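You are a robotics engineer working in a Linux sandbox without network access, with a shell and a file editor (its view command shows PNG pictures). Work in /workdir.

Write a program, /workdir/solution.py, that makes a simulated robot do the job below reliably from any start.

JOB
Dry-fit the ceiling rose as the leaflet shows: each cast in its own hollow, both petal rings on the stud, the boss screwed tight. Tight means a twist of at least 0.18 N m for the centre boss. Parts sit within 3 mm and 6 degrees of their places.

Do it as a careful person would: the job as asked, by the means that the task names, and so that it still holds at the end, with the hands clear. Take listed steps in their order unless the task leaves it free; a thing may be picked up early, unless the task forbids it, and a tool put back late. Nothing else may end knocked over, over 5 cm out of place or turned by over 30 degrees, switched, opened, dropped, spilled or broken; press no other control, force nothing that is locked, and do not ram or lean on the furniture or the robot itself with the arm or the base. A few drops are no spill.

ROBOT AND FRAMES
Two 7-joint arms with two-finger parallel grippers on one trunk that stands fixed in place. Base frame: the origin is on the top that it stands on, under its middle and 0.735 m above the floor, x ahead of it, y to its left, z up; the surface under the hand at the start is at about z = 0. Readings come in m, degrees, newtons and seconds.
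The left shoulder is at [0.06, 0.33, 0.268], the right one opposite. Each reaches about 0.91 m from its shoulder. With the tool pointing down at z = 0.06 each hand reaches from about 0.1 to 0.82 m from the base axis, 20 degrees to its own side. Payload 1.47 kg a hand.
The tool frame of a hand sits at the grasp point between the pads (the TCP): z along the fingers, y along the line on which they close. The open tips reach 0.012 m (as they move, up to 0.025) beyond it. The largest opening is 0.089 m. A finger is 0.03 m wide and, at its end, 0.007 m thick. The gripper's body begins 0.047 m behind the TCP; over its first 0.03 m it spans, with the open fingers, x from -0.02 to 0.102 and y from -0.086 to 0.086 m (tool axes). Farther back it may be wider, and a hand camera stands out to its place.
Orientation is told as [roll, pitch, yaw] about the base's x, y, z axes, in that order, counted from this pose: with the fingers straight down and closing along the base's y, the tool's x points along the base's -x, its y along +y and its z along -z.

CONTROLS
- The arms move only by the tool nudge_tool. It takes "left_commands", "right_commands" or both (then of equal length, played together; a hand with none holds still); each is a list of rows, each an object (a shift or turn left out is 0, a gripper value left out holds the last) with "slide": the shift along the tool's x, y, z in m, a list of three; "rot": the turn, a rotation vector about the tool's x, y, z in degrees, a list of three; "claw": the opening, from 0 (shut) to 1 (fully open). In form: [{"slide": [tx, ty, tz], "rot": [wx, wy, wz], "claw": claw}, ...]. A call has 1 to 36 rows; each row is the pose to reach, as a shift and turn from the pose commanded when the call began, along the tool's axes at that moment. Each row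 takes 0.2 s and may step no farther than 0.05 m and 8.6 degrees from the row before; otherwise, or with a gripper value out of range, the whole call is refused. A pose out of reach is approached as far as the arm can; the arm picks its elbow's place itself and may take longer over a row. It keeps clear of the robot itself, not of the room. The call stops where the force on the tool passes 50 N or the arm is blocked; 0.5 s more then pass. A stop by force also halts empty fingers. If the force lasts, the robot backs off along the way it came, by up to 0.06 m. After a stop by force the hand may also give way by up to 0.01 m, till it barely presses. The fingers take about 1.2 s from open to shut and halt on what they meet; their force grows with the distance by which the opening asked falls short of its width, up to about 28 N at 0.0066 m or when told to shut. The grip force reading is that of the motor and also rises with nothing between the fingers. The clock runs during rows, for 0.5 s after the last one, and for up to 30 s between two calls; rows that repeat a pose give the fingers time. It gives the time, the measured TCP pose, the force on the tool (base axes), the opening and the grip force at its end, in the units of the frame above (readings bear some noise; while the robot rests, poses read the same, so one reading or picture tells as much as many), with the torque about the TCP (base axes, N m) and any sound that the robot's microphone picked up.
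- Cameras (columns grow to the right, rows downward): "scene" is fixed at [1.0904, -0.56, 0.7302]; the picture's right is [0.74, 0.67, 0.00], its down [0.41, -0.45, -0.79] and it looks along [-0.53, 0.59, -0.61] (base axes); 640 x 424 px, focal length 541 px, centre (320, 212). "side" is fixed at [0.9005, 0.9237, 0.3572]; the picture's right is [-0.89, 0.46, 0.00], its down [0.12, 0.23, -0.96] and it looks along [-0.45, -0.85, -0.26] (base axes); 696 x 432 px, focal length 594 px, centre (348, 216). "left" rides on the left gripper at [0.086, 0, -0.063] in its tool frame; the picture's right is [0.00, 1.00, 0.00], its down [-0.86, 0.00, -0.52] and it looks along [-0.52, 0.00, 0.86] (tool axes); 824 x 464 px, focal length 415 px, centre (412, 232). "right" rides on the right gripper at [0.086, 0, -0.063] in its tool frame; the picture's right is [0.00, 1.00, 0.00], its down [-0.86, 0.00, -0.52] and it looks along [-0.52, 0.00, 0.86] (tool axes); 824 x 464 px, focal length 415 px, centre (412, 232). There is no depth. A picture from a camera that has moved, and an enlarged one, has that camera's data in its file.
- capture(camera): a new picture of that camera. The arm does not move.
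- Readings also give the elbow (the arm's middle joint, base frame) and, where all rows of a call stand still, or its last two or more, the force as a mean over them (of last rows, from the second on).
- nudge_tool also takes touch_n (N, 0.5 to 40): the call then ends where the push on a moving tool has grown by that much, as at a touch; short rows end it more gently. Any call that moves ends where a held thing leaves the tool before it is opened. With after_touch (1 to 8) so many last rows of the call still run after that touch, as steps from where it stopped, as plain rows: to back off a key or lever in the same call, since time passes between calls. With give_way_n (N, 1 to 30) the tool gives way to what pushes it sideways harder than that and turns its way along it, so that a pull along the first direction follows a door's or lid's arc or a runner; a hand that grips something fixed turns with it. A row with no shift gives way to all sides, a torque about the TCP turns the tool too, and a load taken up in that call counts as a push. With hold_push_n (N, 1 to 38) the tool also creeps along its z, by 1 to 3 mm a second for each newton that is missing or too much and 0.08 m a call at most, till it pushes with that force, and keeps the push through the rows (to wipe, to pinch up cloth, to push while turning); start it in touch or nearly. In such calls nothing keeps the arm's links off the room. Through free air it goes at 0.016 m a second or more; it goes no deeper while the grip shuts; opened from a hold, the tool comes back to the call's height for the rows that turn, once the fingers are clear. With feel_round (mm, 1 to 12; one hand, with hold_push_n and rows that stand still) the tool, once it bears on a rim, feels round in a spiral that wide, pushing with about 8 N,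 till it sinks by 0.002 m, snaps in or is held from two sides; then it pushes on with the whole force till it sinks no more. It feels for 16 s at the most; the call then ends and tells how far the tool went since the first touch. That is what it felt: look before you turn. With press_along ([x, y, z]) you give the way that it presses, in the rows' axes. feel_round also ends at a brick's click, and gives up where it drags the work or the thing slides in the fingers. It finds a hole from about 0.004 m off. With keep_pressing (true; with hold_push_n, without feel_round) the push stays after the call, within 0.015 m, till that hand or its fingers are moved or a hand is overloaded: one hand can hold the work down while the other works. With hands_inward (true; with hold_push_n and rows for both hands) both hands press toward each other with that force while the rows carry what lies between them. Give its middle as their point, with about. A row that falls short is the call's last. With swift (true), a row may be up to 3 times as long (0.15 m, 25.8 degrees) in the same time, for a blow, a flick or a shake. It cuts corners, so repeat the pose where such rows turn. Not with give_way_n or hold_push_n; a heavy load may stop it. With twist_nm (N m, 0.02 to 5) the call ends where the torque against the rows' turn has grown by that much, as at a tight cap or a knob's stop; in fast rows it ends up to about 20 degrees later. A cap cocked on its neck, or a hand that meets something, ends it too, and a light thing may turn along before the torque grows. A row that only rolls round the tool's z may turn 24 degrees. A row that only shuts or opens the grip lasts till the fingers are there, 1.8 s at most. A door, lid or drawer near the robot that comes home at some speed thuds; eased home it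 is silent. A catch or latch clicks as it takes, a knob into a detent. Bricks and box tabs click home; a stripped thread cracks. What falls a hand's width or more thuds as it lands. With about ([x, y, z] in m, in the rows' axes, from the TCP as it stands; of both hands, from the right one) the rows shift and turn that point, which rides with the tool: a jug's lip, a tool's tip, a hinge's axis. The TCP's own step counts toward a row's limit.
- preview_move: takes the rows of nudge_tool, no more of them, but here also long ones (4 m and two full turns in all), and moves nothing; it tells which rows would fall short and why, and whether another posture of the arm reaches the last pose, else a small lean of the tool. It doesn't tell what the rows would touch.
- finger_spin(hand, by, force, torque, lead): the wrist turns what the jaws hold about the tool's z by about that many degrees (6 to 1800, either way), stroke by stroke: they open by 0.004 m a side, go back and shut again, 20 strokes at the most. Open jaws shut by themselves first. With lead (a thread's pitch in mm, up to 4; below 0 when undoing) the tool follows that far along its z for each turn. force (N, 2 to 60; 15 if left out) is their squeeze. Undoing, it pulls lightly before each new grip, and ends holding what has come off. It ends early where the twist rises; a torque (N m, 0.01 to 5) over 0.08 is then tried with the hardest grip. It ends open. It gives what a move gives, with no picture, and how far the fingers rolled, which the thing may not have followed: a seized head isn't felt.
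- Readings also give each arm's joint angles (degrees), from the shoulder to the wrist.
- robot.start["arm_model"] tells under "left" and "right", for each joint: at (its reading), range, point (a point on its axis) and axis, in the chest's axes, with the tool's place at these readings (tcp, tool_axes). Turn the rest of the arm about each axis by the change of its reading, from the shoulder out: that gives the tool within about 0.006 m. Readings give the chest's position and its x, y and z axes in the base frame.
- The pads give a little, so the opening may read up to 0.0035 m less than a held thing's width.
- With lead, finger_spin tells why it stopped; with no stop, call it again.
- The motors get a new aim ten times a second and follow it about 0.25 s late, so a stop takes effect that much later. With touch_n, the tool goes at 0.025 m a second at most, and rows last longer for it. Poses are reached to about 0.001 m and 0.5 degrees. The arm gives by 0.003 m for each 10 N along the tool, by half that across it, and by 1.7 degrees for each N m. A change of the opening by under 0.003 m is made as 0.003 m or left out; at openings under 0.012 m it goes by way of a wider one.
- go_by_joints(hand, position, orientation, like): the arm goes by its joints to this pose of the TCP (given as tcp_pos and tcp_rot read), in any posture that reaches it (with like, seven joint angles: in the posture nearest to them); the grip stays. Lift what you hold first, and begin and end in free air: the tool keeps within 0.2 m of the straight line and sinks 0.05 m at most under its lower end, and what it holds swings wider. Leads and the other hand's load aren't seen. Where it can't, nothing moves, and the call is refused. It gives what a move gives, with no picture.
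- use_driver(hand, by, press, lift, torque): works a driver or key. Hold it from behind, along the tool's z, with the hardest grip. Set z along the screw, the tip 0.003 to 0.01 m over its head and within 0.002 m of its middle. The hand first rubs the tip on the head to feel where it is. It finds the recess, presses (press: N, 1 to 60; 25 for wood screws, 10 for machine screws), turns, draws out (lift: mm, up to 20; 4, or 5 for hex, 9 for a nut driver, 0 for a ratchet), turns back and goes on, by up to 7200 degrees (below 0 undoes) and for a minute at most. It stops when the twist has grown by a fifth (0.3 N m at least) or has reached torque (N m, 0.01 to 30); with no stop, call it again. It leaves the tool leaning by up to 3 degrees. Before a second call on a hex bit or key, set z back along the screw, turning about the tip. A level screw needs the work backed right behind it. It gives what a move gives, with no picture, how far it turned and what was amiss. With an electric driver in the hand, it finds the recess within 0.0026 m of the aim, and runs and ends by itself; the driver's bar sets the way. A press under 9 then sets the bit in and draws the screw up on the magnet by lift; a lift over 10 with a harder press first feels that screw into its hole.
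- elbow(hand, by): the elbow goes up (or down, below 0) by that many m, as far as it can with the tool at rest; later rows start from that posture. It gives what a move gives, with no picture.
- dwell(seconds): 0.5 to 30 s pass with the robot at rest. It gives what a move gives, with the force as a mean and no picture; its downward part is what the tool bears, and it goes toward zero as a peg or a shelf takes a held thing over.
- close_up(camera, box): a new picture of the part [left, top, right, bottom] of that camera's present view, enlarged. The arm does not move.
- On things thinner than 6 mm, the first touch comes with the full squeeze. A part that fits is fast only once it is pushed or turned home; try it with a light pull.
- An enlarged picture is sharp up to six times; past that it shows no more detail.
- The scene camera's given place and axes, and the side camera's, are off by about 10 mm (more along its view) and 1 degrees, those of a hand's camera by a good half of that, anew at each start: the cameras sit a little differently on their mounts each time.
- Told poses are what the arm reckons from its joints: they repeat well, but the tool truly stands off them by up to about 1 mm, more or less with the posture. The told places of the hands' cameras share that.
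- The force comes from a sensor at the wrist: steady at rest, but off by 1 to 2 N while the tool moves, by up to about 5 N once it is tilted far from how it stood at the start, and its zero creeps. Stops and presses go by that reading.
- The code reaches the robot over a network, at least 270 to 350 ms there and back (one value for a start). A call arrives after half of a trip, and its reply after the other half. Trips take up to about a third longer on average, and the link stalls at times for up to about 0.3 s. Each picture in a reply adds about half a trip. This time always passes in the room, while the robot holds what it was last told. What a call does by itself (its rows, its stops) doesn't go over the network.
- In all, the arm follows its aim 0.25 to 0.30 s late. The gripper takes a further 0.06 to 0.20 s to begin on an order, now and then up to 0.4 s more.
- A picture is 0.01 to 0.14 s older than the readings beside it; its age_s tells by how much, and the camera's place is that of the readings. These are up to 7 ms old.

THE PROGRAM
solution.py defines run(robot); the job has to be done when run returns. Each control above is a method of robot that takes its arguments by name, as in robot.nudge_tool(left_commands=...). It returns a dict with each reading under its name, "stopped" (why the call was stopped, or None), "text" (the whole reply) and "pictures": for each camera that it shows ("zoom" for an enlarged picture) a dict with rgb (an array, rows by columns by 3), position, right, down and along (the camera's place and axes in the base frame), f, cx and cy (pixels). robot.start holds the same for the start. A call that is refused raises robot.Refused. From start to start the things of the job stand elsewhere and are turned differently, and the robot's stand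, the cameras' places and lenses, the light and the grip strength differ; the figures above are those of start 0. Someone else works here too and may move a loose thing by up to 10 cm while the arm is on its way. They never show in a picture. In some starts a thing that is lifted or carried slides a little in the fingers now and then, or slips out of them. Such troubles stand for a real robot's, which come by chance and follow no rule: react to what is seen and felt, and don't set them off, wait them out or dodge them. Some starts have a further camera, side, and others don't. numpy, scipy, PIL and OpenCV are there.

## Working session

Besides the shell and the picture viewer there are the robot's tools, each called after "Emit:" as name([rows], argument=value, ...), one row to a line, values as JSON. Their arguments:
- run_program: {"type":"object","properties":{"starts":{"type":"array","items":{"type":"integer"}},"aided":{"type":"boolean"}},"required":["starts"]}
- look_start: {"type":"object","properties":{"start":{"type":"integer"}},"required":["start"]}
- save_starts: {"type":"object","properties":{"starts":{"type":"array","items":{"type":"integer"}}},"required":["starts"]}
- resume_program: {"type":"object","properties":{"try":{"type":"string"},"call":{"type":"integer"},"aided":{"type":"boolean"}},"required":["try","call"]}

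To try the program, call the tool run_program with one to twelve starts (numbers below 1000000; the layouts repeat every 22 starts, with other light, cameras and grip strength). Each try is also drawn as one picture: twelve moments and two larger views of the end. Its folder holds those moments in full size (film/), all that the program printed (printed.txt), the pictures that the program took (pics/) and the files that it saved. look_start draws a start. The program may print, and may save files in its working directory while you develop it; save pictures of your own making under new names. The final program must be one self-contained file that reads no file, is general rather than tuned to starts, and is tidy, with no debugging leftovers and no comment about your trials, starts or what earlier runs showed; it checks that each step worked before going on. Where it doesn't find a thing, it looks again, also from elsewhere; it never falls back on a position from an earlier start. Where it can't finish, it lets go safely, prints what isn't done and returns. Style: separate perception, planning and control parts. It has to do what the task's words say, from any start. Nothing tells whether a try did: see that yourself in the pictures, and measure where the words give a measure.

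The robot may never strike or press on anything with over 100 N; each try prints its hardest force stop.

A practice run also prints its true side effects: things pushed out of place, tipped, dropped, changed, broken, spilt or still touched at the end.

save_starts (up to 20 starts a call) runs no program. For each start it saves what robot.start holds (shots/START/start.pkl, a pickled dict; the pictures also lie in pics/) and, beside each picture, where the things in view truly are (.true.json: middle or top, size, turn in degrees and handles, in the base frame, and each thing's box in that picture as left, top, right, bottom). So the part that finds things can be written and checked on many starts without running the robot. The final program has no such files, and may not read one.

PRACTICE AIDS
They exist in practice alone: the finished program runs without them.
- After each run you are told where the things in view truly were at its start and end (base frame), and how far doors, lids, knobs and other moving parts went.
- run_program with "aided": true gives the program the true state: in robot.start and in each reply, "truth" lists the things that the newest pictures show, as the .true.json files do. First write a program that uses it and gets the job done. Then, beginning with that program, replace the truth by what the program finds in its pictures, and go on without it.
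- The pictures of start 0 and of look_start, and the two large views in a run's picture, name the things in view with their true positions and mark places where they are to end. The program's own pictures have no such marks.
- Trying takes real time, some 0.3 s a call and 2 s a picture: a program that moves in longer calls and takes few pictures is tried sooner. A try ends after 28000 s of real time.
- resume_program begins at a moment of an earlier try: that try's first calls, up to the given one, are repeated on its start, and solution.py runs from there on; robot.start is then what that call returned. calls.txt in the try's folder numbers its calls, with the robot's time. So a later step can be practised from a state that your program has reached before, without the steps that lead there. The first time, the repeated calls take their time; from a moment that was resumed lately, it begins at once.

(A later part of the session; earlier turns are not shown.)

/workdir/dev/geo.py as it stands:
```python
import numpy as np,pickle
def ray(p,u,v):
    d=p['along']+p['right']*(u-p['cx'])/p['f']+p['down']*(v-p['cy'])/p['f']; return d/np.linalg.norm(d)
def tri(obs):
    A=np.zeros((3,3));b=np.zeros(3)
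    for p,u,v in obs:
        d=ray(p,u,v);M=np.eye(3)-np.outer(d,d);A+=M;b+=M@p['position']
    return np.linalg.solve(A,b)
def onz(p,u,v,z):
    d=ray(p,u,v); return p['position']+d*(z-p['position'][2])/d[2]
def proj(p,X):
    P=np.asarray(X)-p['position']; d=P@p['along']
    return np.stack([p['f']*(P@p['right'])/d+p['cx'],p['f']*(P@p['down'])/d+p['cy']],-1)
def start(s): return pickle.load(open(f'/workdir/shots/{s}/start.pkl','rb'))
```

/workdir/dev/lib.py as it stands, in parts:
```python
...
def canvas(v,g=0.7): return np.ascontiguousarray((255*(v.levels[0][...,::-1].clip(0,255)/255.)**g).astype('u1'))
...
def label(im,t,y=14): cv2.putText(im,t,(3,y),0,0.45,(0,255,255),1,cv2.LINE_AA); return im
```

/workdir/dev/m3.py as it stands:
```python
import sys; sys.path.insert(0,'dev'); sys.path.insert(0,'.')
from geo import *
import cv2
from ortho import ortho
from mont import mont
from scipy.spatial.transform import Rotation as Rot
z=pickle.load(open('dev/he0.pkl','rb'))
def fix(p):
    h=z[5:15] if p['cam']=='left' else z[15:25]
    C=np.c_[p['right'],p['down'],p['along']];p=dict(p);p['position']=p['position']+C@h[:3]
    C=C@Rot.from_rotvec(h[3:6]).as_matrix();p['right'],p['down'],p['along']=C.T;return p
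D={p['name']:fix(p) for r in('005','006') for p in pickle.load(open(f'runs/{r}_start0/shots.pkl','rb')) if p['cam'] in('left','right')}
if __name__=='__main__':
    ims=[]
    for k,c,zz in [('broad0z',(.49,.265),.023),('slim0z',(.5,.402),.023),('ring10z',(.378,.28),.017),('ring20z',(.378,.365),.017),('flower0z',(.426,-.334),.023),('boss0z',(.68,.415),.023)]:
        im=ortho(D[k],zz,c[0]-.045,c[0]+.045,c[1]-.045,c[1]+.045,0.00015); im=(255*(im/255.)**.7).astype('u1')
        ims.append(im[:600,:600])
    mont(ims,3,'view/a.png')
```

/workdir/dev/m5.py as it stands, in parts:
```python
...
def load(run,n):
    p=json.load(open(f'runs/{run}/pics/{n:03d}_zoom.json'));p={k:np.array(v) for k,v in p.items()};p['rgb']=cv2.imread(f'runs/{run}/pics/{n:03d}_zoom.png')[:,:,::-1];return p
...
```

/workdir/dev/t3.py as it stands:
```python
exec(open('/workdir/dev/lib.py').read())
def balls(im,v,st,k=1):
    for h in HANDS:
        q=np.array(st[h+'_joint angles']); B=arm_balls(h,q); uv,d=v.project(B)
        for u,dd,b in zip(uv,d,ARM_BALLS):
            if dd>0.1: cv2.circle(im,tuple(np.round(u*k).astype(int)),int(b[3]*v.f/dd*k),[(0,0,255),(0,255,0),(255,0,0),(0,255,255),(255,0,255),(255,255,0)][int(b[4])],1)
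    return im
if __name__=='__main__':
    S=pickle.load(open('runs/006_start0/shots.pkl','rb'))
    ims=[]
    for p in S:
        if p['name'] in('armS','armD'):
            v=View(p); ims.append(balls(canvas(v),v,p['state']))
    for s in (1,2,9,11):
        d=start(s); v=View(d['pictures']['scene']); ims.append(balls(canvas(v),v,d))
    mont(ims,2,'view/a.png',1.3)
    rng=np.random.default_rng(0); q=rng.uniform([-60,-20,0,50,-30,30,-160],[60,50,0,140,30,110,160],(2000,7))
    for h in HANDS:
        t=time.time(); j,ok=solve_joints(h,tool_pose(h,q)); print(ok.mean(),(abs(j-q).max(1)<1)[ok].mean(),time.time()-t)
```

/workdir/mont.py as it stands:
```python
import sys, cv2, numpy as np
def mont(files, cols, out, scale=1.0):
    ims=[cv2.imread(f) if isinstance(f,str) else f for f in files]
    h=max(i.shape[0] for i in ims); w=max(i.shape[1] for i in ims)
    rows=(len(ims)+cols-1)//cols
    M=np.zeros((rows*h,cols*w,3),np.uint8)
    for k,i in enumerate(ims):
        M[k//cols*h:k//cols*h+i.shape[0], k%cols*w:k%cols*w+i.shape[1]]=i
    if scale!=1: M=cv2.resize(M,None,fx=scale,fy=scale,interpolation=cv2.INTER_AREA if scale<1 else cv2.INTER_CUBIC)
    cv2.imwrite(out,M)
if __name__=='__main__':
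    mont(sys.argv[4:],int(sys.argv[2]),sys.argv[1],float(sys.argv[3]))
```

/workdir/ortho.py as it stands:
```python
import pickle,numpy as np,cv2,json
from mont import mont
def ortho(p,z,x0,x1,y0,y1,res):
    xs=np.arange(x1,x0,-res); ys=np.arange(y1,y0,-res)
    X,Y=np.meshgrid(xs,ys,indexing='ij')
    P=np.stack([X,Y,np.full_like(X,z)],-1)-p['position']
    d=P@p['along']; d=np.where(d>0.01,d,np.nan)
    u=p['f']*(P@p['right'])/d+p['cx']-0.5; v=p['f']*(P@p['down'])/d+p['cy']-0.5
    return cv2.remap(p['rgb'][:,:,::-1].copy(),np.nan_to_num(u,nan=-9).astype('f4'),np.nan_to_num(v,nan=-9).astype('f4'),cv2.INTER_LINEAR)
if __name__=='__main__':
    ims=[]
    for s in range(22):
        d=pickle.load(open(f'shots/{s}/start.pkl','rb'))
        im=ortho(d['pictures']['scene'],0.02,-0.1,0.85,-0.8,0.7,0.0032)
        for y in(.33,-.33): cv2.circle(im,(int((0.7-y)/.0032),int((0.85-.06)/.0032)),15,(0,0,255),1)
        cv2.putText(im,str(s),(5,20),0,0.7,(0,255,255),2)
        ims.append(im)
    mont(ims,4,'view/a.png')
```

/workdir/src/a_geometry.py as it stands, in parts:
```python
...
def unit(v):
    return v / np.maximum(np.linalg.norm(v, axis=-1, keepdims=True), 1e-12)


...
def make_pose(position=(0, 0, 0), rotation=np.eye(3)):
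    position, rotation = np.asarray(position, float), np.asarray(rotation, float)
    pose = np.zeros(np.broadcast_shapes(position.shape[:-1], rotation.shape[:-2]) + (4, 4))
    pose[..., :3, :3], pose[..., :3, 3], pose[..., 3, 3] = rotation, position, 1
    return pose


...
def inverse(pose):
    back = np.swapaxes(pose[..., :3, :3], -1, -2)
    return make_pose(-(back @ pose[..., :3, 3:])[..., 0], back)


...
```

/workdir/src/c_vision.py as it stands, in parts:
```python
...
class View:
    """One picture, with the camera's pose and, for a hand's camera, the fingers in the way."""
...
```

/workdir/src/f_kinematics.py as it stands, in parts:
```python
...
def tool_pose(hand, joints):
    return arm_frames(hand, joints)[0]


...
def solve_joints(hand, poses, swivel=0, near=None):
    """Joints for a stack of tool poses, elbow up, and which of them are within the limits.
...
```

Emit:
run_program(starts=[0])

```text
start 0: the program ran to its end; ended at 60 s after 38 calls; force stops 0; side effects: none; picture: runs/007_start0/film.png
truly, at the start (base frame, m): broad leaf cast middle [0.6, 0.265, 0.019], turned -177.0 degrees; slim leaf cast middle [0.6, 0.402, 0.019], turned 177.0 degrees; flower cast middle [0.687, -0.177, 0.016], turned 166.0 degrees; beaded border cast middle [0.615, -0.234, 0.019], turned -178.0 degrees; broad leaf cast middle [0.6, 0.34, 0.019], turned 176.0 degrees; slim leaf cast middle [0.301, 0.421, 0.01], turned 97.0 degrees; flower cast middle [0.426, -0.334, 0.019], turned -93.0 degrees; beaded border cast middle [0.547, -0.235, 0.019], turned 179.0 degrees; broad leaf cast middle [0.49, 0.265, 0.019], turned 178.0 degrees; slim leaf cast middle [0.5, 0.402, 0.019], turned -176.0 degrees; flower cast middle [0.352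, -0.322, 0.019], turned 99.0 degrees; beaded border cast middle [0.489, -0.33, 0.019], turned 175.0 degrees; broad leaf cast middle [0.49, 0.34, 0.019], turned -175.0 degrees; slim leaf cast middle [0.666, 0.266, 0.019], turned -102.0 degrees; flower cast middle [0.43, -0.394, 0.019], turned -76.0 degrees; beaded border cast middle [0.386, -0.166, 0.019], turned -100.0 degrees
truly, at the end (base frame, m): broad leaf cast middle [0.6, 0.265, 0.019], turned -177.0 degrees; slim leaf cast middle [0.6, 0.402, 0.019], turned 177.0 degrees; flower cast middle [0.687, -0.177, 0.016], turned 166.0 degrees; beaded border cast middle [0.615, -0.234, 0.019], turned -178.0 degrees; broad leaf cast middle [0.6, 0.34, 0.019], turned 176.0 degrees; slim leaf cast middle [0.301, 0.421, 0.01], turned 97.0 degrees; flower cast middle [0.426, -0.334, 0.019], turned -93.0 degrees; beaded border cast middle [0.547, -0.235, 0.019], turned 179.0 degrees; broad leaf cast middle [0.49, 0.265, 0.019], turned 178.0 degrees; slim leaf cast middle [0.5, 0.402, 0.019], turned -176.0 degrees; flower cast middle [0.352, -0.322, 0.019], turned 99.0 degrees; beaded border cast middle [0.489, -0.33, 0.019], turned 175.0 degrees; broad leaf cast middle [0.49, 0.34, 0.019], turned -175.0 degrees; slim leaf cast middle [0.666, 0.266, 0.019], turned -102.0 degrees; flower cast middle [0.43, -0.394, 0.019], turned -76.0 degrees; beaded border cast middle [0.386, -0.166, 0.019], turned -100.0 degrees
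16.8, 0.4, -17.1, 44.3, 0.5, 40.7, -0.2]
right [ 0  0  0 35  0 20  0] None [16.2, 0.5, -16.6, 33.9, 0.8, 20.9, -0.2]
[[   3.   29.    0.   58.   95.  148. -175.]] [False]
[[   3.   29.    0.   58. -265.  148. -175.]] [False]
[[-20. -38.   0. 129.  90. 109.  -1.]] [ True]
[[ -20.  -38.    0.  129. -270.  109.   -1.]] [False]
left [ 0  0  0 70  0 90  0] None [-11.4, -0.1, 11.4, 70.1, -0.1, 89.9, 0.0]
refused left [-19.991  -37.5397   0.     128.8669  89.5427 109.0082  -1.4037] it found no way there; nothing moved
right [57.  0.  0. 35.  0. 20.  0.] None [43.4, 0.0, 13.5, 35.0, -0.6, 20.2, 0.6]
right [12.  0.  0. 35.  0. 20.  0.] None [19.7, 0.2, -8.0, 34.5, 0.6, 20.4, -0.5]
right [-33.   0.   0.  35.   0.  20.   0.] None [-3.2, -0.6, -29.3, 36.1, -0.3, 19.3, -0.3]
right [-78.   0.   0.  35.   0.  20.   0.] None [-25.9, -0.6, -51.2, 35.7, -1.7, 19.4, 0.6]
right [-123.    0.    0.   35.    0.   20.    0.] None [-48.9, 0.2, -74.8, 34.9, 1.7, 20.0, -1.3]
right [-33.   0.   0.  35.   0.  20.   0.] None [-4.8, -0.2, -28.1, 35.4, -0.9, 19.5, 0.8]
right [ 0  0  0 35  0 20  0] None [11.0, 0.4, -11.1, 34.2, -0.5, 20.5, 0.6]
right [ 0  0  0 45  0 40  0] None [10.8, -0.2, -10.7, 45.5, -0.1, 39.6, 0.1]
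left [ 0  0  0 70  0 90  0] None [-11.4, -0.1, 11.4, 70.1, -0.1, 89.9, 0.0]
left [ 0  0  0 45  0 40  0] None [-10.0, 0.4, 10.1, 44.1, -0.1, 40.9, 0.0]
left [ 0  0  0 35  0 20  0] None [-9.6, 0.5, 9.9, 34.0, -1.2, 20.8, 0.8]
[[-20. -38.   0. 129.  90. 109.  -1.]] [ True]
[[-20. -38.   0. 129.  90. 109.  -1.]] [ True]
[[   3.   29.    0.   58.   95.  148. -175.]] [False]
[[   3.   29.    0.   58. -265.  148. -175.]] [False]
right [ 0  0  0 70  0 90  0] None [9.5, -0.2, -9.5, 70.3, 0.1, 89.8, 0.0]
refused right [-19.991  -37.5397   0.     128.8669  89.5427 109.0082  -1.4037] it found no way there; nothing moved
left [57.  0.  0. 35.  0. 20.  0.] None [18.8, -0.6, 37.1, 36.1, 1.3, 19.1, -0.2]
left [12.  0.  0. 35.  0. 20.  0.] None [-2.8, 0.2, 14.6, 34.7, 0.8, 20.2, -1.0]
left [-33.   0.   0.  35.   0.  20.   0.] None [-24.7, 0.0, -8.6, 35.2, 0.2, 19.7, -0.1]
left [-78.   0.   0.  35.   0.  20.   0.] None [-46.4, 0.0, -31.9, 35.2, 0.6, 19.9, -0.9]
left [-123.    0.    0.   35.    0.   20.    0.] None [-67.9, -0.2, -55.0, 35.3, -0.8, 19.6, 0.6]
left [-33.   0.   0.  35.   0.  20.   0.] None [-21.6, 0.3, -11.8, 34.4, 0.3, 20.4, -0.2]
left [ 0  0  0 35  0 20  0] None [-4.6, -0.4, 4.6, 35.5, -1.1, 19.9, 1.1]
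left [ 0  0  0 45  0 40  0] None [-4.5, -0.1, 4.4, 45.1, 0.1, 39.9, 0.1]
```

```bash
cd /workdir && grep -E "goj|REFUSED|NO IK" runs/006_start0/printed.txt | cut -c1-220; head -12 runs/007_start0/printed.txt; head -20 runs/007_start0/calls.txt | cut -c1-250
```

```text
goj right [ 0.35 -0.4   0.3 ] err [-1.3 -0.9 -0.1] [ 0.3 -0.  -0.4] None [ -14.  -36.    0.  137.   -0.   79. -104.] dq [ 1.8 -0.1 -1.6  0.1 -0.7  0.1  0.9] span 59 simt 2.0 0.9s
goj left [0.45 0.3  0.3 ] err [-0.2 -0.1  0.1] [-0.  -0.2 -0.1] None [  4. -17.   0. 123.   0.  75. -86.] dq [-0.9 -0.3  0.8  0.3  0.2 -0.2 -0.2] span 231 simt 5.6 2.0s
goj left [0.476 0.04  0.227] err [ 0.   0.9 -0.6] [ 0.12 -0.03 -0.02] None [  31.   13.    0.  100.    9.   74. -132.] dq [-3.3 -0.   3.5  0.1 -0.9 -0.1  0.5] span 46 simt 2.9 1.3s
goj left [0.499 0.039 0.229] err [-0.3 -0.6  0.5] [ 0.1  -0.17  0.03] None [  27.   11.    0.  104.   18.   67. -100.] dq [-0.5 -0.1  0.7  0.1 -0.3 -0.1  0.3] span 31 simt 2.9 0.9s
goj left [0.51  0.02  0.227] err [ 0.  -0.2 -0.4] [ 0.13  0.22 -0.04] None [ 32.   9.   0. 108.  10.  56. -54.] dq [ 0.8  0.2 -0.9 -0.3  0.2  0.3 -0.1] span 46 simt 2.5 0.8s
goj left [0.501 0.053 0.23 ] err [-0.  -0.  -0.3] [-0.09  0.04  0.16] None [ 31.  -3.   0. 128.   6.  35. -13.] dq [ 1.9  0.  -2.  -0.  -0.1 -0.   0.3] span 41 simt 2.4 0.8s
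goj left [0.535 0.05  0.227] err [ 0.1 -0.6 -0.5] [ 0.2  -0.03  0.14] None [ 33.   9.   0. 109.  -8.  53.  37.] dq [ 2.1  0.1 -2.  -0.1  0.1  0.1  0.1] span 49 simt 2.6 0.9s
goj left [0.549 0.103 0.218] err [ 0.2  0.1 -0.2] [-0.13  0.11  0.3 ] None [ 25.  14.   0. 102.  -0.  65.  75.] dq [ 1.7  0.1 -2.  -0.1  0.7  0.  -0.2] span 38 simt 2.4 0.7s
goj left [0.505 0.098 0.224] err [-0.6  0.  -0.1] [-0.17  0.1   0.11] None [ 30.   9.   0. 107.  -6.  68. 122.] dq [ 3.6 -0.  -3.8  0.2  0.8 -0.1 -0.4] span 47 simt 2.5 0.8s
goj left [0.488 0.065 0.131] err [-0.8 -0.1 -0.3] [ 0.19 -0.07 -0.03] None [ 32.   4.   0. 138.  10.  17. -17.] dq [-7.8 -0.   7.7  0.1 -2.  -0.1  1.5] span 139 simt 4.3 1.5s
goj left [0.531 0.028 0.128] err [0.1 0.3 0. ] [-0.09  0.04  0.02] None [33. 29.  0. 92. -1. 67. -6.] dq [ 0.8 -0.  -1.1 -0.1  0.7  0.  -0.5] span 50 simt 2.8 0.8s
goj left [0.53  0.029 0.09 ] err [-0.4  0.1 -0.1] [-0.15 -0.04  0.05] None [34. 52.  0. 61. -3. 96. -6.] dq [ 0.7 -0.3 -1.4  0.4  1.  -0.3 -0.5] span 32 simt 2.2 0.7s
goj left [0.55 0.4  0.15] err [ 0.5 -0.8  0.4] [0.1  0.17 0.1 ] None [ -8.  10.   0. 118.  -0.  52. -38.] dq [ 0.8  0.2 -0.7 -0.4 -0.1  0.3  0.3] span 57 simt 4.1 1.1s
goj left [0.55 0.4  0.15] err [ 0.5  0.1 -0.1] [-0.17  0.1   0.  ] None [  -8.   10.    0.  118.   -0.   52. -128.] dq [-1.1  0.2  1.  -0.3  0.   0.2 -0.1] span 90 simt 4.3 1.0s
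goj left [0.55 0.4  0.15] err [-0.1  0.1 -0.1] [0.14 0.04 0.1 ] None [ -8.  10.   0. 118.  -0.  52. -38.] dq [ 0.2  0.1 -0.2 -0.1 -0.2  0.   0.2] span 90 simt 4.5 1.0s
goj left [0.55 0.4  0.15] err [-0.3  0.1 -0.4] [ 0.09 -0.05  0.1 ] None [ -8.  10.   0. 118.  -0.  52. -38.] dq [ 0.2 -0.  -0.2  0.1 -0.1 -0.2  0.1] span 0 simt 2.7 0.4s
goj left [0.4  0.55 0.1 ] err [0.1 0.3 0.2] [-0.12 -0.19 -0.2 ] None [-33.  -0.   0. 141.   0.  40. -93.] dq [ 10.1  -0.1 -10.2  -0.    0.2  -0.1  -0.5] span 55 simt 2.2 0.8s
goj left [0.4  0.55 0.1 ] err [ 0.1 -0.3  0.6] [0.09 0.05 0.  ] None [-33.  -0.   0. 141.   0.  40. -93.] dq [ 10.3  -0.1 -10.3  -0.   -0.2   0.1   0.3] span 10 simt 1.3 0.7s
goj left [0.4  0.55 0.1 ] err [-0.4  0.   0.3] [0.09 0.05 0.  ] None [-33.  -0.   0. 141.   0.  40. -93.] dq [ 10.5  -0.1 -10.5   0.1  -0.3   0.    0.2] span 11 simt 1.2 0.4s
goj left [0.4  0.55 0.1 ] err [ 0.5  0.1 -0.1] [0.09 0.05 0.  ] None [-33.  -0.   0. 141.   0.  40. -93.] dq [ 10.8   0.  -10.7  -0.   -0.2  -0.1   0.2] span 11 simt 1.3 0.4s
goj left [0.4  0.55 0.1 ] err [ 0.  -0.3  0.2] [0. 0. 0.] None [-33.  -0.   0. 141.   0.  40. -93.] dq [ 10.8   0.  -10.8   0.1  -0.1   0.    0.1] span 11 simt 1.3 0.8s
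goj left [0.35 0.55 0.3 ] err [ 0.1 -0.6 -0.4] [-0.12 -0.19  0.  ] None [-37. -22.   0. 127.  -0.  75. -97.] dq [ 2.3 -0.  -1.9  0.1 -0.6 -0.1  0.6] span 36 simt 1.8 1.0s
goj right [ 0.5 -0.2  0.3] err [-0.1 -1.6 -0.1] [-0.02 -0.1   0.3 ] None [ 16.  -4.   0. 110.   0.  74. -64.] dq [-1.9 -0.1  1.7  0.1  0.1 -0.  -0.5] span 39 simt 2.6 1.0s
goj right [0.46  0.066 0.224] err [ 0.1 -0.6 -0.2] [-0.02 -0.07  0.3 ] None [  43.   20.    0.   91.    6.   72. -119.] dq [-1.6 -0.   1.9  0.1 -0.8 -0.1  0.2] span 55 simt 2.1 0.9s
goj right [0.481 0.092 0.224] err [ 0.3 -0.5 -0.2] [-0.18 -0.22  0.19] None [ 43.  24.   0.  87.   6.  68. -79.] dq [ 1.7 -0.  -2.1  0.1  0.6 -0.  -0.6] span 40 simt 3.2 0.9s
goj right [0.517 0.118 0.218] err [ 0.4 -0.3 -0.2] [0.06 0.19 0.  ] None [ 44.  35.   0.  70.   0.  75. -36.] dq [-0.7  0.2  1.  -0.3 -0.5  0.2  0.1] span 44 simt 2.4 0.8s
goj right [0.501 0.047 0.23 ] err [ 0.2 -0.6 -0.4] [ 0.15 -0.04 -0.16] None [ 41.   7.   0. 115.  -0.  36.   1.] dq [ 1.7 -0.1 -1.8  0.2  0.4 -0.3 -0.3] span 46 simt 2.6 1.1s
goj right [0.535 0.05  0.227] err [-0.3 -0.2  0.4] [-0.1  -0.23 -0.12] None [41. 21.  0. 93. -9. 58. 45.] dq [-0.2 -0.1  0.3  0.1 -0.4 -0.   0.4] span 45 simt 2.4 0.7s
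goj right [0.474 0.024 0.226] err [-0.  -0.9  0.1] [ 0.02 -0.29 -0.1 ] None [ 41.  -2.   0. 133.  -1.  18.   1.] dq [-5.7 -0.2  5.7  0.2 -0.1 -0.3  0.1] span 44 simt 2.5 0.8s
left [ 0  0  0 70  0 90  0] None [-11.4, -0.1, 11.5, 70.1, -0.1, 89.9, -0.1]
right [ 0  0  0 70  0 90  0] None [19.1, 0.3, -19.2, 69.5, -0.1, 90.4, 0.2]
right [ 0  0  0 70  0 90  0] None [19.2, 0.3, -19.2, 69.5, -0.1, 90.4, 0.1]
right [ 0  0  0 45  0 40  0] None [16.8, 0.4, -17.1, 44.3, 0.5, 40.7, -0.2]
right [ 0  0  0 35  0 20  0] None [16.2, 0.5, -16.6, 33.9, 0.8, 20.9, -0.2]
[[   3.   29.    0.   58.   95.  148. -175.]] [False]
[[   3.   29.    0.   58. -265.  148. -175.]] [False]
[[-20. -38.   0. 129.  90. 109.  -1.]] [ True]
[[ -20.  -38.    0.  129. -270.  109.   -1.]] [False]
left [ 0  0  0 70  0 90  0] None [-11.4, -0.1, 11.4, 70.1, -0.1, 89.9, 0.0]
refused left [-19.991  -37.5397   0.     128.8669  89.5427 109.0082  -1.4037] it found no way there; nothing moved
right [57.  0.  0. 35.  0. 20.  0.] None [43.4, 0.0, 13.5, 35.0, -0.6, 20.2, 0.6]
1 3.8 s go_by_joints
2 7.4 s go_by_joints
3 8.9 s go_by_joints
4 10.9 s go_by_joints
5 12.4 s go_by_joints
6 13.7 s go_by_joints
7 15.9 s go_by_joints
8 16.2 s capture
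9 18.1 s go_by_joints
10 18.5 s capture
11 20.9 s go_by_joints
12 21.2 s capture
13 23.9 s go_by_joints
14 24.2 s capture
15 27.4 s go_by_joints
16 27.7 s capture
17 30.4 s go_by_joints
18 32.0 s go_by_joints
19 33.7 s go_by_joints
20 35.0 s go_by_joints
```

```bash
cd /workdir && cat > solution.py <<'EOF'
exec(open('/workdir/dev/lib.py').read())
def run(robot):
    st=robot.start; shots=[]
    def go(h,q):
        nonlocal st
        T=tool_pose(h,np.array(q,float))
        try:
            st=robot.go_by_joints(hand=h,position=T[:3,3].tolist(),orientation=Rotation.from_matrix(T[:3,:3]@TOOL_DOWN).as_euler('xyz',degrees=True).tolist(),like=[float(x) for x in q])
            print(h,np.round(q),st['stopped'],st[h+'_joint angles'])
        except robot.Refused as e: print('refused',h,q,e)
    def cap(c,n):
        p=dict(robot.capture(camera=c)['pictures'][c]); p['name']=n; p['cam']=c; p['state']={k:v for k,v in st.items() if k not in('pictures','arm_model')}; shots.append(p)
    for h in HANDS: go(h,[0,-15,0,85,0,90,0])
    for h,o in (('right','left'),('left','right')):
        s=SIDE[h]
        go(h,[0,-15,0,85,0,90,0]); go(h,[0,-15,0,60,0,40,0]); go(h,[0,-15,0,45,0,20,0])
        eye=np.array([0.55,0.25*s,0.62]); al=unit(np.array([0.1,-0.33*s,0.55])-eye)
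        r=-unit(np.cross(al,EZ)); C=np.c_[r,np.cross(al,r),al]
        M=make_pose((.086,0,-.063),np.c_[[0,1,0],[-.8557,0,-.5176],[-.5176,0,.8557]])
        T=make_pose(eye,C)@inverse(M)
        q,ok=solve_joints(o,T[None]); print(q.round(),ok)
        q0=np.array([0,-15,0,85,0,90,0.]); go(o,q0); go(o,(q0+q[0])/2); go(o,q[0])
        az=s*np.degrees(np.arctan2(eye[1]+0.33*s,eye[0]-.06))
        for a in (az,az-45,az-90,az-135,az-180):
            go(h,[a,-15,0,45,0,20,0]); cap(o,h+'%d'%(a-az))
        go(h,[az-90,-15,0,45,0,20,0]); go(h,[0,-15,0,45,0,20,0]); go(h,[0,-15,0,60,0,40,0])
    pickle.dump(shots,open('shots.pkl','wb'))
EOF
```

```text
(no output)
```

Emit:
run_program(starts=[0])

```text
start 0: the program ran to its end; ended at 68 s after 40 calls; force stops 0; side effects: none; picture: runs/008_start0/film.png
truly, at the start (base frame, m): broad leaf cast middle [0.6, 0.265, 0.019], turned -177.0 degrees; slim leaf cast middle [0.6, 0.402, 0.019], turned 177.0 degrees; flower cast middle [0.687, -0.177, 0.016], turned 166.0 degrees; beaded border cast middle [0.615, -0.234, 0.019], turned -178.0 degrees; broad leaf cast middle [0.6, 0.34, 0.019], turned 176.0 degrees; slim leaf cast middle [0.301, 0.421, 0.01], turned 97.0 degrees; flower cast middle [0.426, -0.334, 0.019], turned -93.0 degrees; beaded border cast middle [0.547, -0.235, 0.019], turned 179.0 degrees; broad leaf cast middle [0.49, 0.265, 0.019], turned 178.0 degrees; slim leaf cast middle [0.5, 0.402, 0.019], turned -176.0 degrees; flower cast middle [0.352, -0.322, 0.019], turned 99.0 degrees; beaded border cast middle [0.489, -0.33, 0.019], turned 175.0 degrees; broad leaf cast middle [0.49, 0.34, 0.019], turned -175.0 degrees; slim leaf cast middle [0.666, 0.266, 0.019], turned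 -102.0 degrees; flower cast middle [0.43, -0.394, 0.019], turned -76.0 degrees; beaded border cast middle [0.386, -0.166, 0.019], turned -100.0 degrees
truly, at the end (base frame, m): broad leaf cast middle [0.6, 0.265, 0.019], turned -177.0 degrees; slim leaf cast middle [0.6, 0.402, 0.019], turned 177.0 degrees; flower cast middle [0.687, -0.177, 0.016], turned 166.0 degrees; beaded border cast middle [0.615, -0.234, 0.019], turned -178.0 degrees; broad leaf cast middle [0.6, 0.34, 0.019], turned 176.0 degrees; slim leaf cast middle [0.301, 0.421, 0.01], turned 97.0 degrees; flower cast middle [0.426, -0.334, 0.019], turned -93.0 degrees; beaded border cast middle [0.547, -0.235, 0.019], turned 179.0 degrees; broad leaf cast middle [0.49, 0.265, 0.019], turned 178.0 degrees; slim leaf cast middle [0.5, 0.402, 0.019], turned -176.0 degrees; flower cast middle [0.352, -0.322, 0.019], turned 99.0 degrees; beaded border cast middle [0.489, -0.33, 0.019], turned 175.0 degrees; broad leaf cast middle [0.49, 0.34, 0.019], turned -175.0 degrees; slim leaf cast middle [0.666, 0.266, 0.019], turned -102.0 degrees; flower cast middle [0.43, -0.394, 0.019], turned -76.0 degrees; beaded border cast middle [0.386, -0.166, 0.019], turned -100.0 degrees
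   0  85   0  90   0] None [1.0, -15.0, -0.8, 85.0, -0.3, 90.0, 0.0]
right [  0 -15   0  60   0  40   0] None [1.0, -14.7, -0.6, 59.2, -0.3, 40.7, 0.1]
right [  0 -15   0  45   0  20   0] None [0.6, -15.3, -0.2, 45.3, -0.7, 19.9, 0.4]
[[ 0. 20.  0. 90.  0. 70. 53.]] [False]
left [  0. -15.   0.  85.   0.  90.   0.] None [-0.8, -14.8, 0.6, 84.6, 0.2, 90.3, -0.3]
left [ 0.  2.  0. 88.  0. 80. 26.] None [-2.1, 2.3, 2.4, 87.6, -0.3, 79.9, 26.3]
left [ 0. 20.  0. 90.  0. 70. 53.] None [-0.1, 19.9, 0.6, 90.1, -0.1, 69.9, 52.7]
right [ 50. -15.   0.  45.   0.  20.   0.] None [47.9, -15.1, 0.9, 45.0, 1.4, 20.2, -0.5]
right [  5. -15.   0.  45.   0.  20.   0.] None [4.6, -14.9, 0.1, 44.7, 0.1, 20.4, -0.1]
right [-40. -15.   0.  45.   0.  20.   0.] None [-39.2, -14.9, -0.6, 45.1, 0.1, 19.7, -0.7]
right [-85. -15.   0.  45.   0.  20.   0.] None [-83.4, -14.9, -1.0, 44.8, -2.0, 20.1, 0.9]
right [-130.  -15.    0.   45.    0.   20.    0.] None [-125.8, -14.8, -2.2, 44.4, -4.2, 20.5, 2.0]
right [-40. -15.   0.  45.   0.  20.   0.] None [-41.0, -14.9, 0.4, 45.0, 0.3, 19.7, 0.2]
right [  0 -15   0  45   0  20   0] None [-0.8, -15.0, 0.4, 44.9, -0.4, 20.0, 0.8]
right [  0 -15   0  60   0  40   0] None [-0.3, -15.3, 0.2, 60.8, -0.1, 39.2, 0.0]
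left [  0 -15   0  85   0  90   0] None [-1.4, -14.9, 1.1, 84.9, 0.4, 90.1, -0.4]
left [  0 -15   0  60   0  40   0] None [-1.3, -14.9, 0.8, 59.8, 0.9, 40.1, -0.4]
left [  0 -15   0  45   0  20   0] None [-1.1, -15.1, 0.5, 45.1, 1.2, 20.1, -0.4]
[[ 0. 20.  0. 90.  0. 70. 53.]] [False]
right [  0. -15.   0.  85.   0.  90.   0.] None [-0.3, -15.2, 0.3, 85.3, -0.1, 89.8, 0.1]
right [ 0.  2.  0. 88.  0. 80. 26.] None [-1.5, 2.5, 1.8, 87.4, -0.3, 80.2, 26.4]
right [ 0. 20.  0. 90.  0. 70. 53.] None [0.4, 19.9, 0.0, 90.1, 0.0, 70.0, 52.7]
left [ 50. -15.   0.  45.   0.  20.   0.] None [48.4, -15.2, 0.7, 45.5, 0.8, 19.6, -0.1]
left [  5. -15.   0.  45.   0.  20.   0.] None [6.0, -15.1, -0.6, 45.4, -0.7, 19.6, -0.1]
left [-40. -15.   0.  45.   0.  20.   0.] None [-39.9, -15.1, -0.1, 45.3, -0.1, 19.8, -0.4]
left [-85. -15.   0.  45.   0.  20.   0.] None [-83.3, -15.0, -0.9, 45.0, -1.6, 20.0, 0.4]
left [-130.  -15.    0.   45.    0.   20.    0.] None [-127.3, -15.2, -1.3, 45.3, -3.3, 19.7, 1.8]
left [-40. -15.   0.  45.   0.  20.   0.] None [-40.1, -15.2, -0.1, 45.5, 0.1, 19.5, 0.0]
left [  0 -15   0  45   0  20   0] None [-0.7, -14.9, 0.4, 45.0, 0.5, 19.7, -0.2]
left [  0 -15   0  60   0  40   0] None [-0.8, -15.3, 0.5, 60.7, 0.2, 39.3, -0.2]
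```

```bash
cd /workdir && cat > dev/t4.py <<'EOF'
exec(open('/workdir/dev/t3.py').read().split("if __name__")[0])
from m3 import fix
S=pickle.load(open('runs/008_start0/shots.pkl','rb'))
ims=[]
for p in S:
    v=View(fix(p)); im=cv2.resize(canvas(v),None,fx=2,fy=2); im=balls(im,v,p['state'],2)[::-1,::-1][:,500:1150].copy(); ims.append(label(im,p['name']))
mont([ims[i] for i in (0,2,4,5,7,9)],3,'view/a.png')
EOF
python3 dev/t4.py
```

```text
(no output)
```

View /workdir/view/a.png

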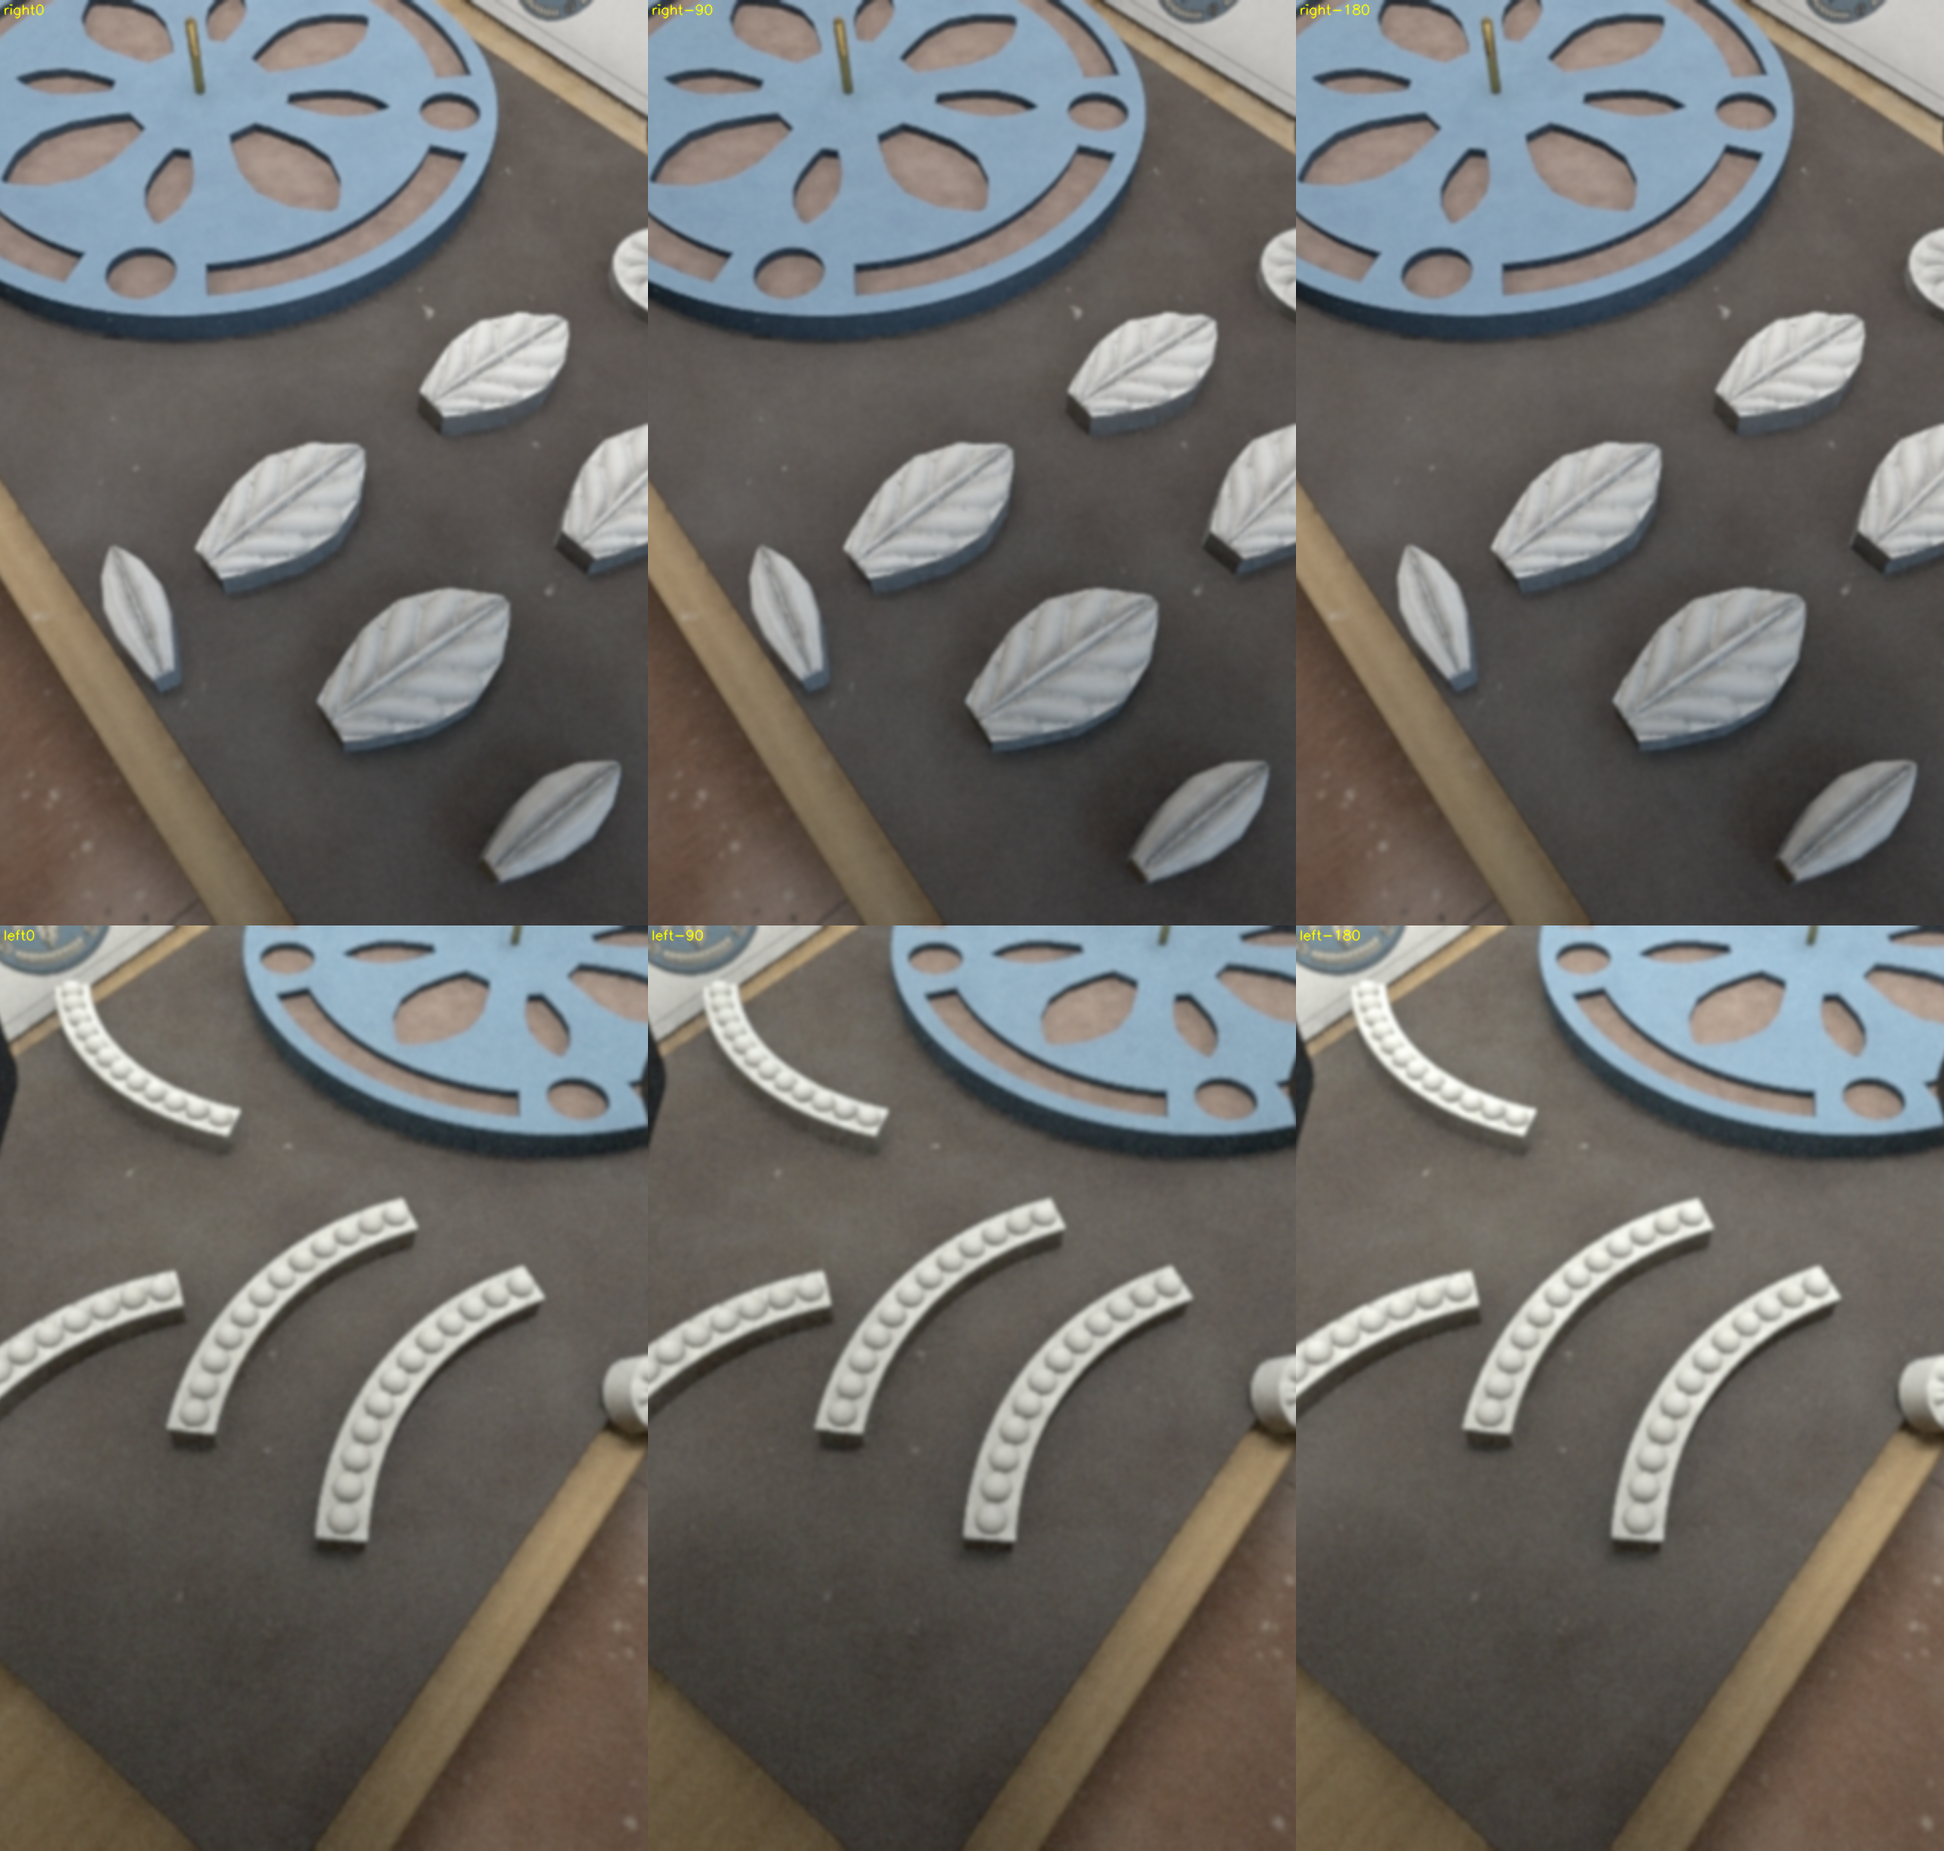

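```bash
cd /workdir && python3 - <<'EOF'
exec(open('/workdir/dev/lib.py').read())
M=make_pose((.086,0,-.063),np.c_[[0,1,0],[-.8557,0,-.5176],[-.5176,0,.8557]])
for e in ([.4,.15,.6],[.35,.15,.6],[.3,.15,.6],[.4,.1,.55],[.45,.15,.5]):
  for sg in(1,-1):
    eye=np.array(e); al=unit(np.array([0.1,-0.33,0.52])-eye)
    r=sg*unit(np.cross(al,EZ)); C=np.c_[r,np.cross(al,r),al]
    T=make_pose(eye,C)@inverse(M)
    q,ok=solve_joints('left',T[None]); print(e,sg,q.round(),ok,T[:3,2])
EOF
```

```text
[0.4, 0.15, 0.6] 1 [[   3.   -7.    0.  125.  100.  125. -109.]] [ True] [-0.4874 -0.7799  0.3928]
[0.4, 0.15, 0.6] -1 [[ 10.   0.   0.  65.  58. 122.  98.]] [ True] [-0.4107 -0.6571 -0.6323]
[0.35, 0.15, 0.6] 1 [[   3.  -19.    0.  136.  101.  121. -109.]] [ True] [-0.426  -0.8179  0.3869]
[0.35, 0.15, 0.6] -1 [[ 13. -12.   0.  78.  56. 116. 100.]] [ True] [-0.3561 -0.6836 -0.6372]
[0.3, 0.15, 0.6] 1 [[   4.  -33.    0.  147.  105.  115. -108.]] [ True] [-0.3556 -0.8533  0.3815]
[0.3, 0.15, 0.6] -1 [[ 16. -22.   0.  88.  54. 110. 105.]] [ True] [-0.295  -0.708  -0.6417]
[0.4, 0.1, 0.55] 1 [[  12.   -0.    0.  127.  102.  124. -117.]] [ True] [-0.5057 -0.7249  0.4679]
[0.4, 0.1, 0.55] -1 [[ 17.  -3.   0.  78.  58. 113.  92.]] [ True] [-0.4719 -0.6764 -0.5656]
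[0.45, 0.15, 0.5] 1 [[   5.   12.    0.  121.   98.  133. -122.]] [ True] [-0.4936 -0.6769  0.5461]
[0.45, 0.15, 0.5] -1 [[  6.   3.   0.  80.  60. 119.  81.]] [ True] [-0.5141 -0.7051 -0.4885]
```

```bash
cd /workdir && sed -i 's/eye=np.array(\[0.55,0.25\*s,0.62\]); al=unit(np.array(\[0.1,-0.33\*s,0.55\])-eye)/eye=np.array([0.35,0.17*s,0.58]); al=unit(np.array([0.1,-0.33*s,0.52])-eye)/; s/print(q.round(),ok)/print(q.round(),ok); assert ok[0]/; s/\[a,-15,0,45,0,20,0\]/[a,-25,0,55,0,10,0]/' solution.py && grep -n "eye=" solution.py && sed -i 's/runs\/008/runs\/009/; s/\[:,500:1150\]/[:,450:1200]/' dev/t4.py
```

```text
17:        eye=np.array([0.35,0.17*s,0.58]); al=unit(np.array([0.1,-0.33*s,0.52])-eye)
```

Emit:
run_program(starts=[0])

```text
start 0: the program ran to its end; ended at 68 s after 40 calls; force stops 0; side effects: none; picture: runs/009_start0/film.png
truly, at the start (base frame, m): broad leaf cast middle [0.6, 0.265, 0.019], turned -177.0 degrees; slim leaf cast middle [0.6, 0.402, 0.019], turned 177.0 degrees; flower cast middle [0.687, -0.177, 0.016], turned 166.0 degrees; beaded border cast middle [0.615, -0.234, 0.019], turned -178.0 degrees; broad leaf cast middle [0.6, 0.34, 0.019], turned 176.0 degrees; slim leaf cast middle [0.301, 0.421, 0.01], turned 97.0 degrees; flower cast middle [0.426, -0.334, 0.019], turned -93.0 degrees; beaded border cast middle [0.547, -0.235, 0.019], turned 179.0 degrees; broad leaf cast middle [0.49, 0.265, 0.019], turned 178.0 degrees; slim leaf cast middle [0.5, 0.402, 0.019], turned -176.0 degrees; flower cast middle [0.352, -0.322, 0.019], turned 99.0 degrees; beaded border cast middle [0.489, -0.33, 0.019], turned 175.0 degrees; broad leaf cast middle [0.49, 0.34, 0.019], turned -175.0 degrees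; slim leaf cast middle [0.666, 0.266, 0.019], turned -102.0 degrees; flower cast middle [0.43, -0.394, 0.019], turned -76.0 degrees; beaded border cast middle [0.386, -0.166, 0.019], turned -100.0 degrees
truly, at the end (base frame, m): broad leaf cast middle [0.6, 0.265, 0.019], turned -177.0 degrees; slim leaf cast middle [0.6, 0.402, 0.019], turned 177.0 degrees; flower cast middle [0.687, -0.177, 0.016], turned 166.0 degrees; beaded border cast middle [0.615, -0.234, 0.019], turned -178.0 degrees; broad leaf cast middle [0.6, 0.34, 0.019], turned 176.0 degrees; slim leaf cast middle [0.301, 0.421, 0.01], turned 97.0 degrees; flower cast middle [0.426, -0.334, 0.019], turned -93.0 degrees; beaded border cast middle [0.547, -0.235, 0.019], turned 179.0 degrees; broad leaf cast middle [0.49, 0.265, 0.019], turned 178.0 degrees; slim leaf cast middle [0.5, 0.402, 0.019], turned -176.0 degrees; flower cast middle [0.352, -0.322, 0.019], turned 99.0 degrees; beaded border cast middle [0.489, -0.33, 0.019], turned 175.0 degrees; broad leaf cast middle [0.49, 0.34, 0.019], turned -175.0 degrees; slim leaf cast middle [0.666, 0.266, 0.019], turned -102.0 degrees; flower cast middle [0.43, -0.394, 0.019], turned -76.0 degrees; beaded border cast middle [0.386, -0.166, 0.019], turned -100.0 degrees
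 -0.8, 85.0, -0.3, 90.0, 0.0]
right [  0 -15   0  60   0  40   0] None [1.0, -14.7, -0.6, 59.2, -0.3, 40.7, 0.1]
right [  0 -15   0  45   0  20   0] None [0.6, -15.3, -0.2, 45.3, -0.7, 19.9, 0.4]
[[  8. -15.   0.  85.  57. 116.  96.]] [ True]
left [  0. -15.   0.  85.   0.  90.   0.] None [-0.8, -14.8, 0.6, 84.6, 0.2, 90.3, -0.3]
left [  4. -15.   0.  85.  29. 103.  48.] None [3.7, -15.0, 0.2, 85.2, 28.8, 103.3, 47.8]
left [  8. -15.   0.  85.  57. 116.  96.] None [6.1, -15.1, 1.4, 85.2, 57.8, 116.8, 95.8]
right [ 60. -25.   0.  55.   0.  10.   0.] None [58.7, -24.9, 0.5, 55.0, 1.5, 9.8, -0.9]
right [ 15. -25.   0.  55.   0.  10.   0.] None [16.2, -25.1, -0.6, 55.2, -2.3, 9.7, 1.4]
right [-30. -25.   0.  55.   0.  10.   0.] None [-30.0, -25.1, 0.0, 55.5, -0.2, 9.4, 0.3]
right [-75. -25.   0.  55.   0.  10.   0.] None [-73.9, -25.0, -0.5, 55.0, -1.3, 9.9, 0.4]
right [-120.  -25.    0.   55.    0.   10.    0.] None [-117.8, -25.0, -0.8, 55.0, -2.5, 9.9, 1.0]
right [-30. -15.   0.  45.   0.  20.   0.] None [-30.4, -14.9, 0.1, 44.7, 0.1, 20.3, 0.1]
right [  0 -15   0  45   0  20   0] None [-1.4, -15.3, 0.7, 45.5, 0.5, 19.5, 0.0]
right [  0 -15   0  60   0  40   0] None [-0.8, -15.1, 0.4, 60.1, 0.8, 39.9, -0.4]
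left [  0 -15   0  85   0  90   0] None [2.8, -15.2, -2.1, 85.1, -0.7, 89.8, 0.7]
left [  0 -15   0  60   0  40   0] None [2.4, -14.8, -1.4, 59.6, -1.8, 40.4, 0.9]
left [  0 -15   0  45   0  20   0] None [2.3, -15.2, -1.1, 45.1, -2.1, 20.3, 0.7]
[[  8. -15.   0.  85.  57. 116.  96.]] [ True]
right [  0. -15.   0.  85.   0.  90.   0.] None [-0.7, -15.0, 0.6, 85.0, 0.0, 90.0, -0.1]
right [  4. -15.   0.  85.  29. 103.  48.] None [3.5, -15.0, 0.5, 85.0, 28.7, 103.4, 48.0]
right [  8. -15.   0.  85.  57. 116.  96.] None [5.8, -15.4, 1.6, 85.5, 57.8, 116.7, 95.5]
left [ 60. -25.   0.  55.   0.  10.   0.] None [57.4, -24.9, 0.9, 54.9, 3.8, 9.9, -2.2]
left [ 15. -25.   0.  55.   0.  10.   0.] None [15.2, -24.9, -0.1, 55.0, -0.5, 9.9, 0.6]
left [-30. -25.   0.  55.   0.  10.   0.] None [-29.9, -25.0, -0.1, 55.2, 0.5, 9.7, -0.7]
left [-75. -25.   0.  55.   0.  10.   0.] None [-74.7, -25.1, -0.2, 55.4, 0.1, 9.5, -0.5]
left [-120.  -25.    0.   55.    0.   10.    0.] None [-118.6, -25.1, -0.6, 55.3, -3.1, 9.6, 2.2]
left [-30. -15.   0.  45.   0.  20.   0.] None [-29.2, -14.8, -0.4, 44.9, -0.9, 19.8, 0.7]
left [  0 -15   0  45   0  20   0] None [-0.8, -14.8, 0.4, 44.5, 0.2, 20.5, 0.3]
left [  0 -15   0  60   0  40   0] None [-0.5, -15.4, 0.3, 61.0, 0.2, 39.1, -0.2]
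```

```bash
cd /workdir && python3 dev/t4.py
```

```text
(no output)
```

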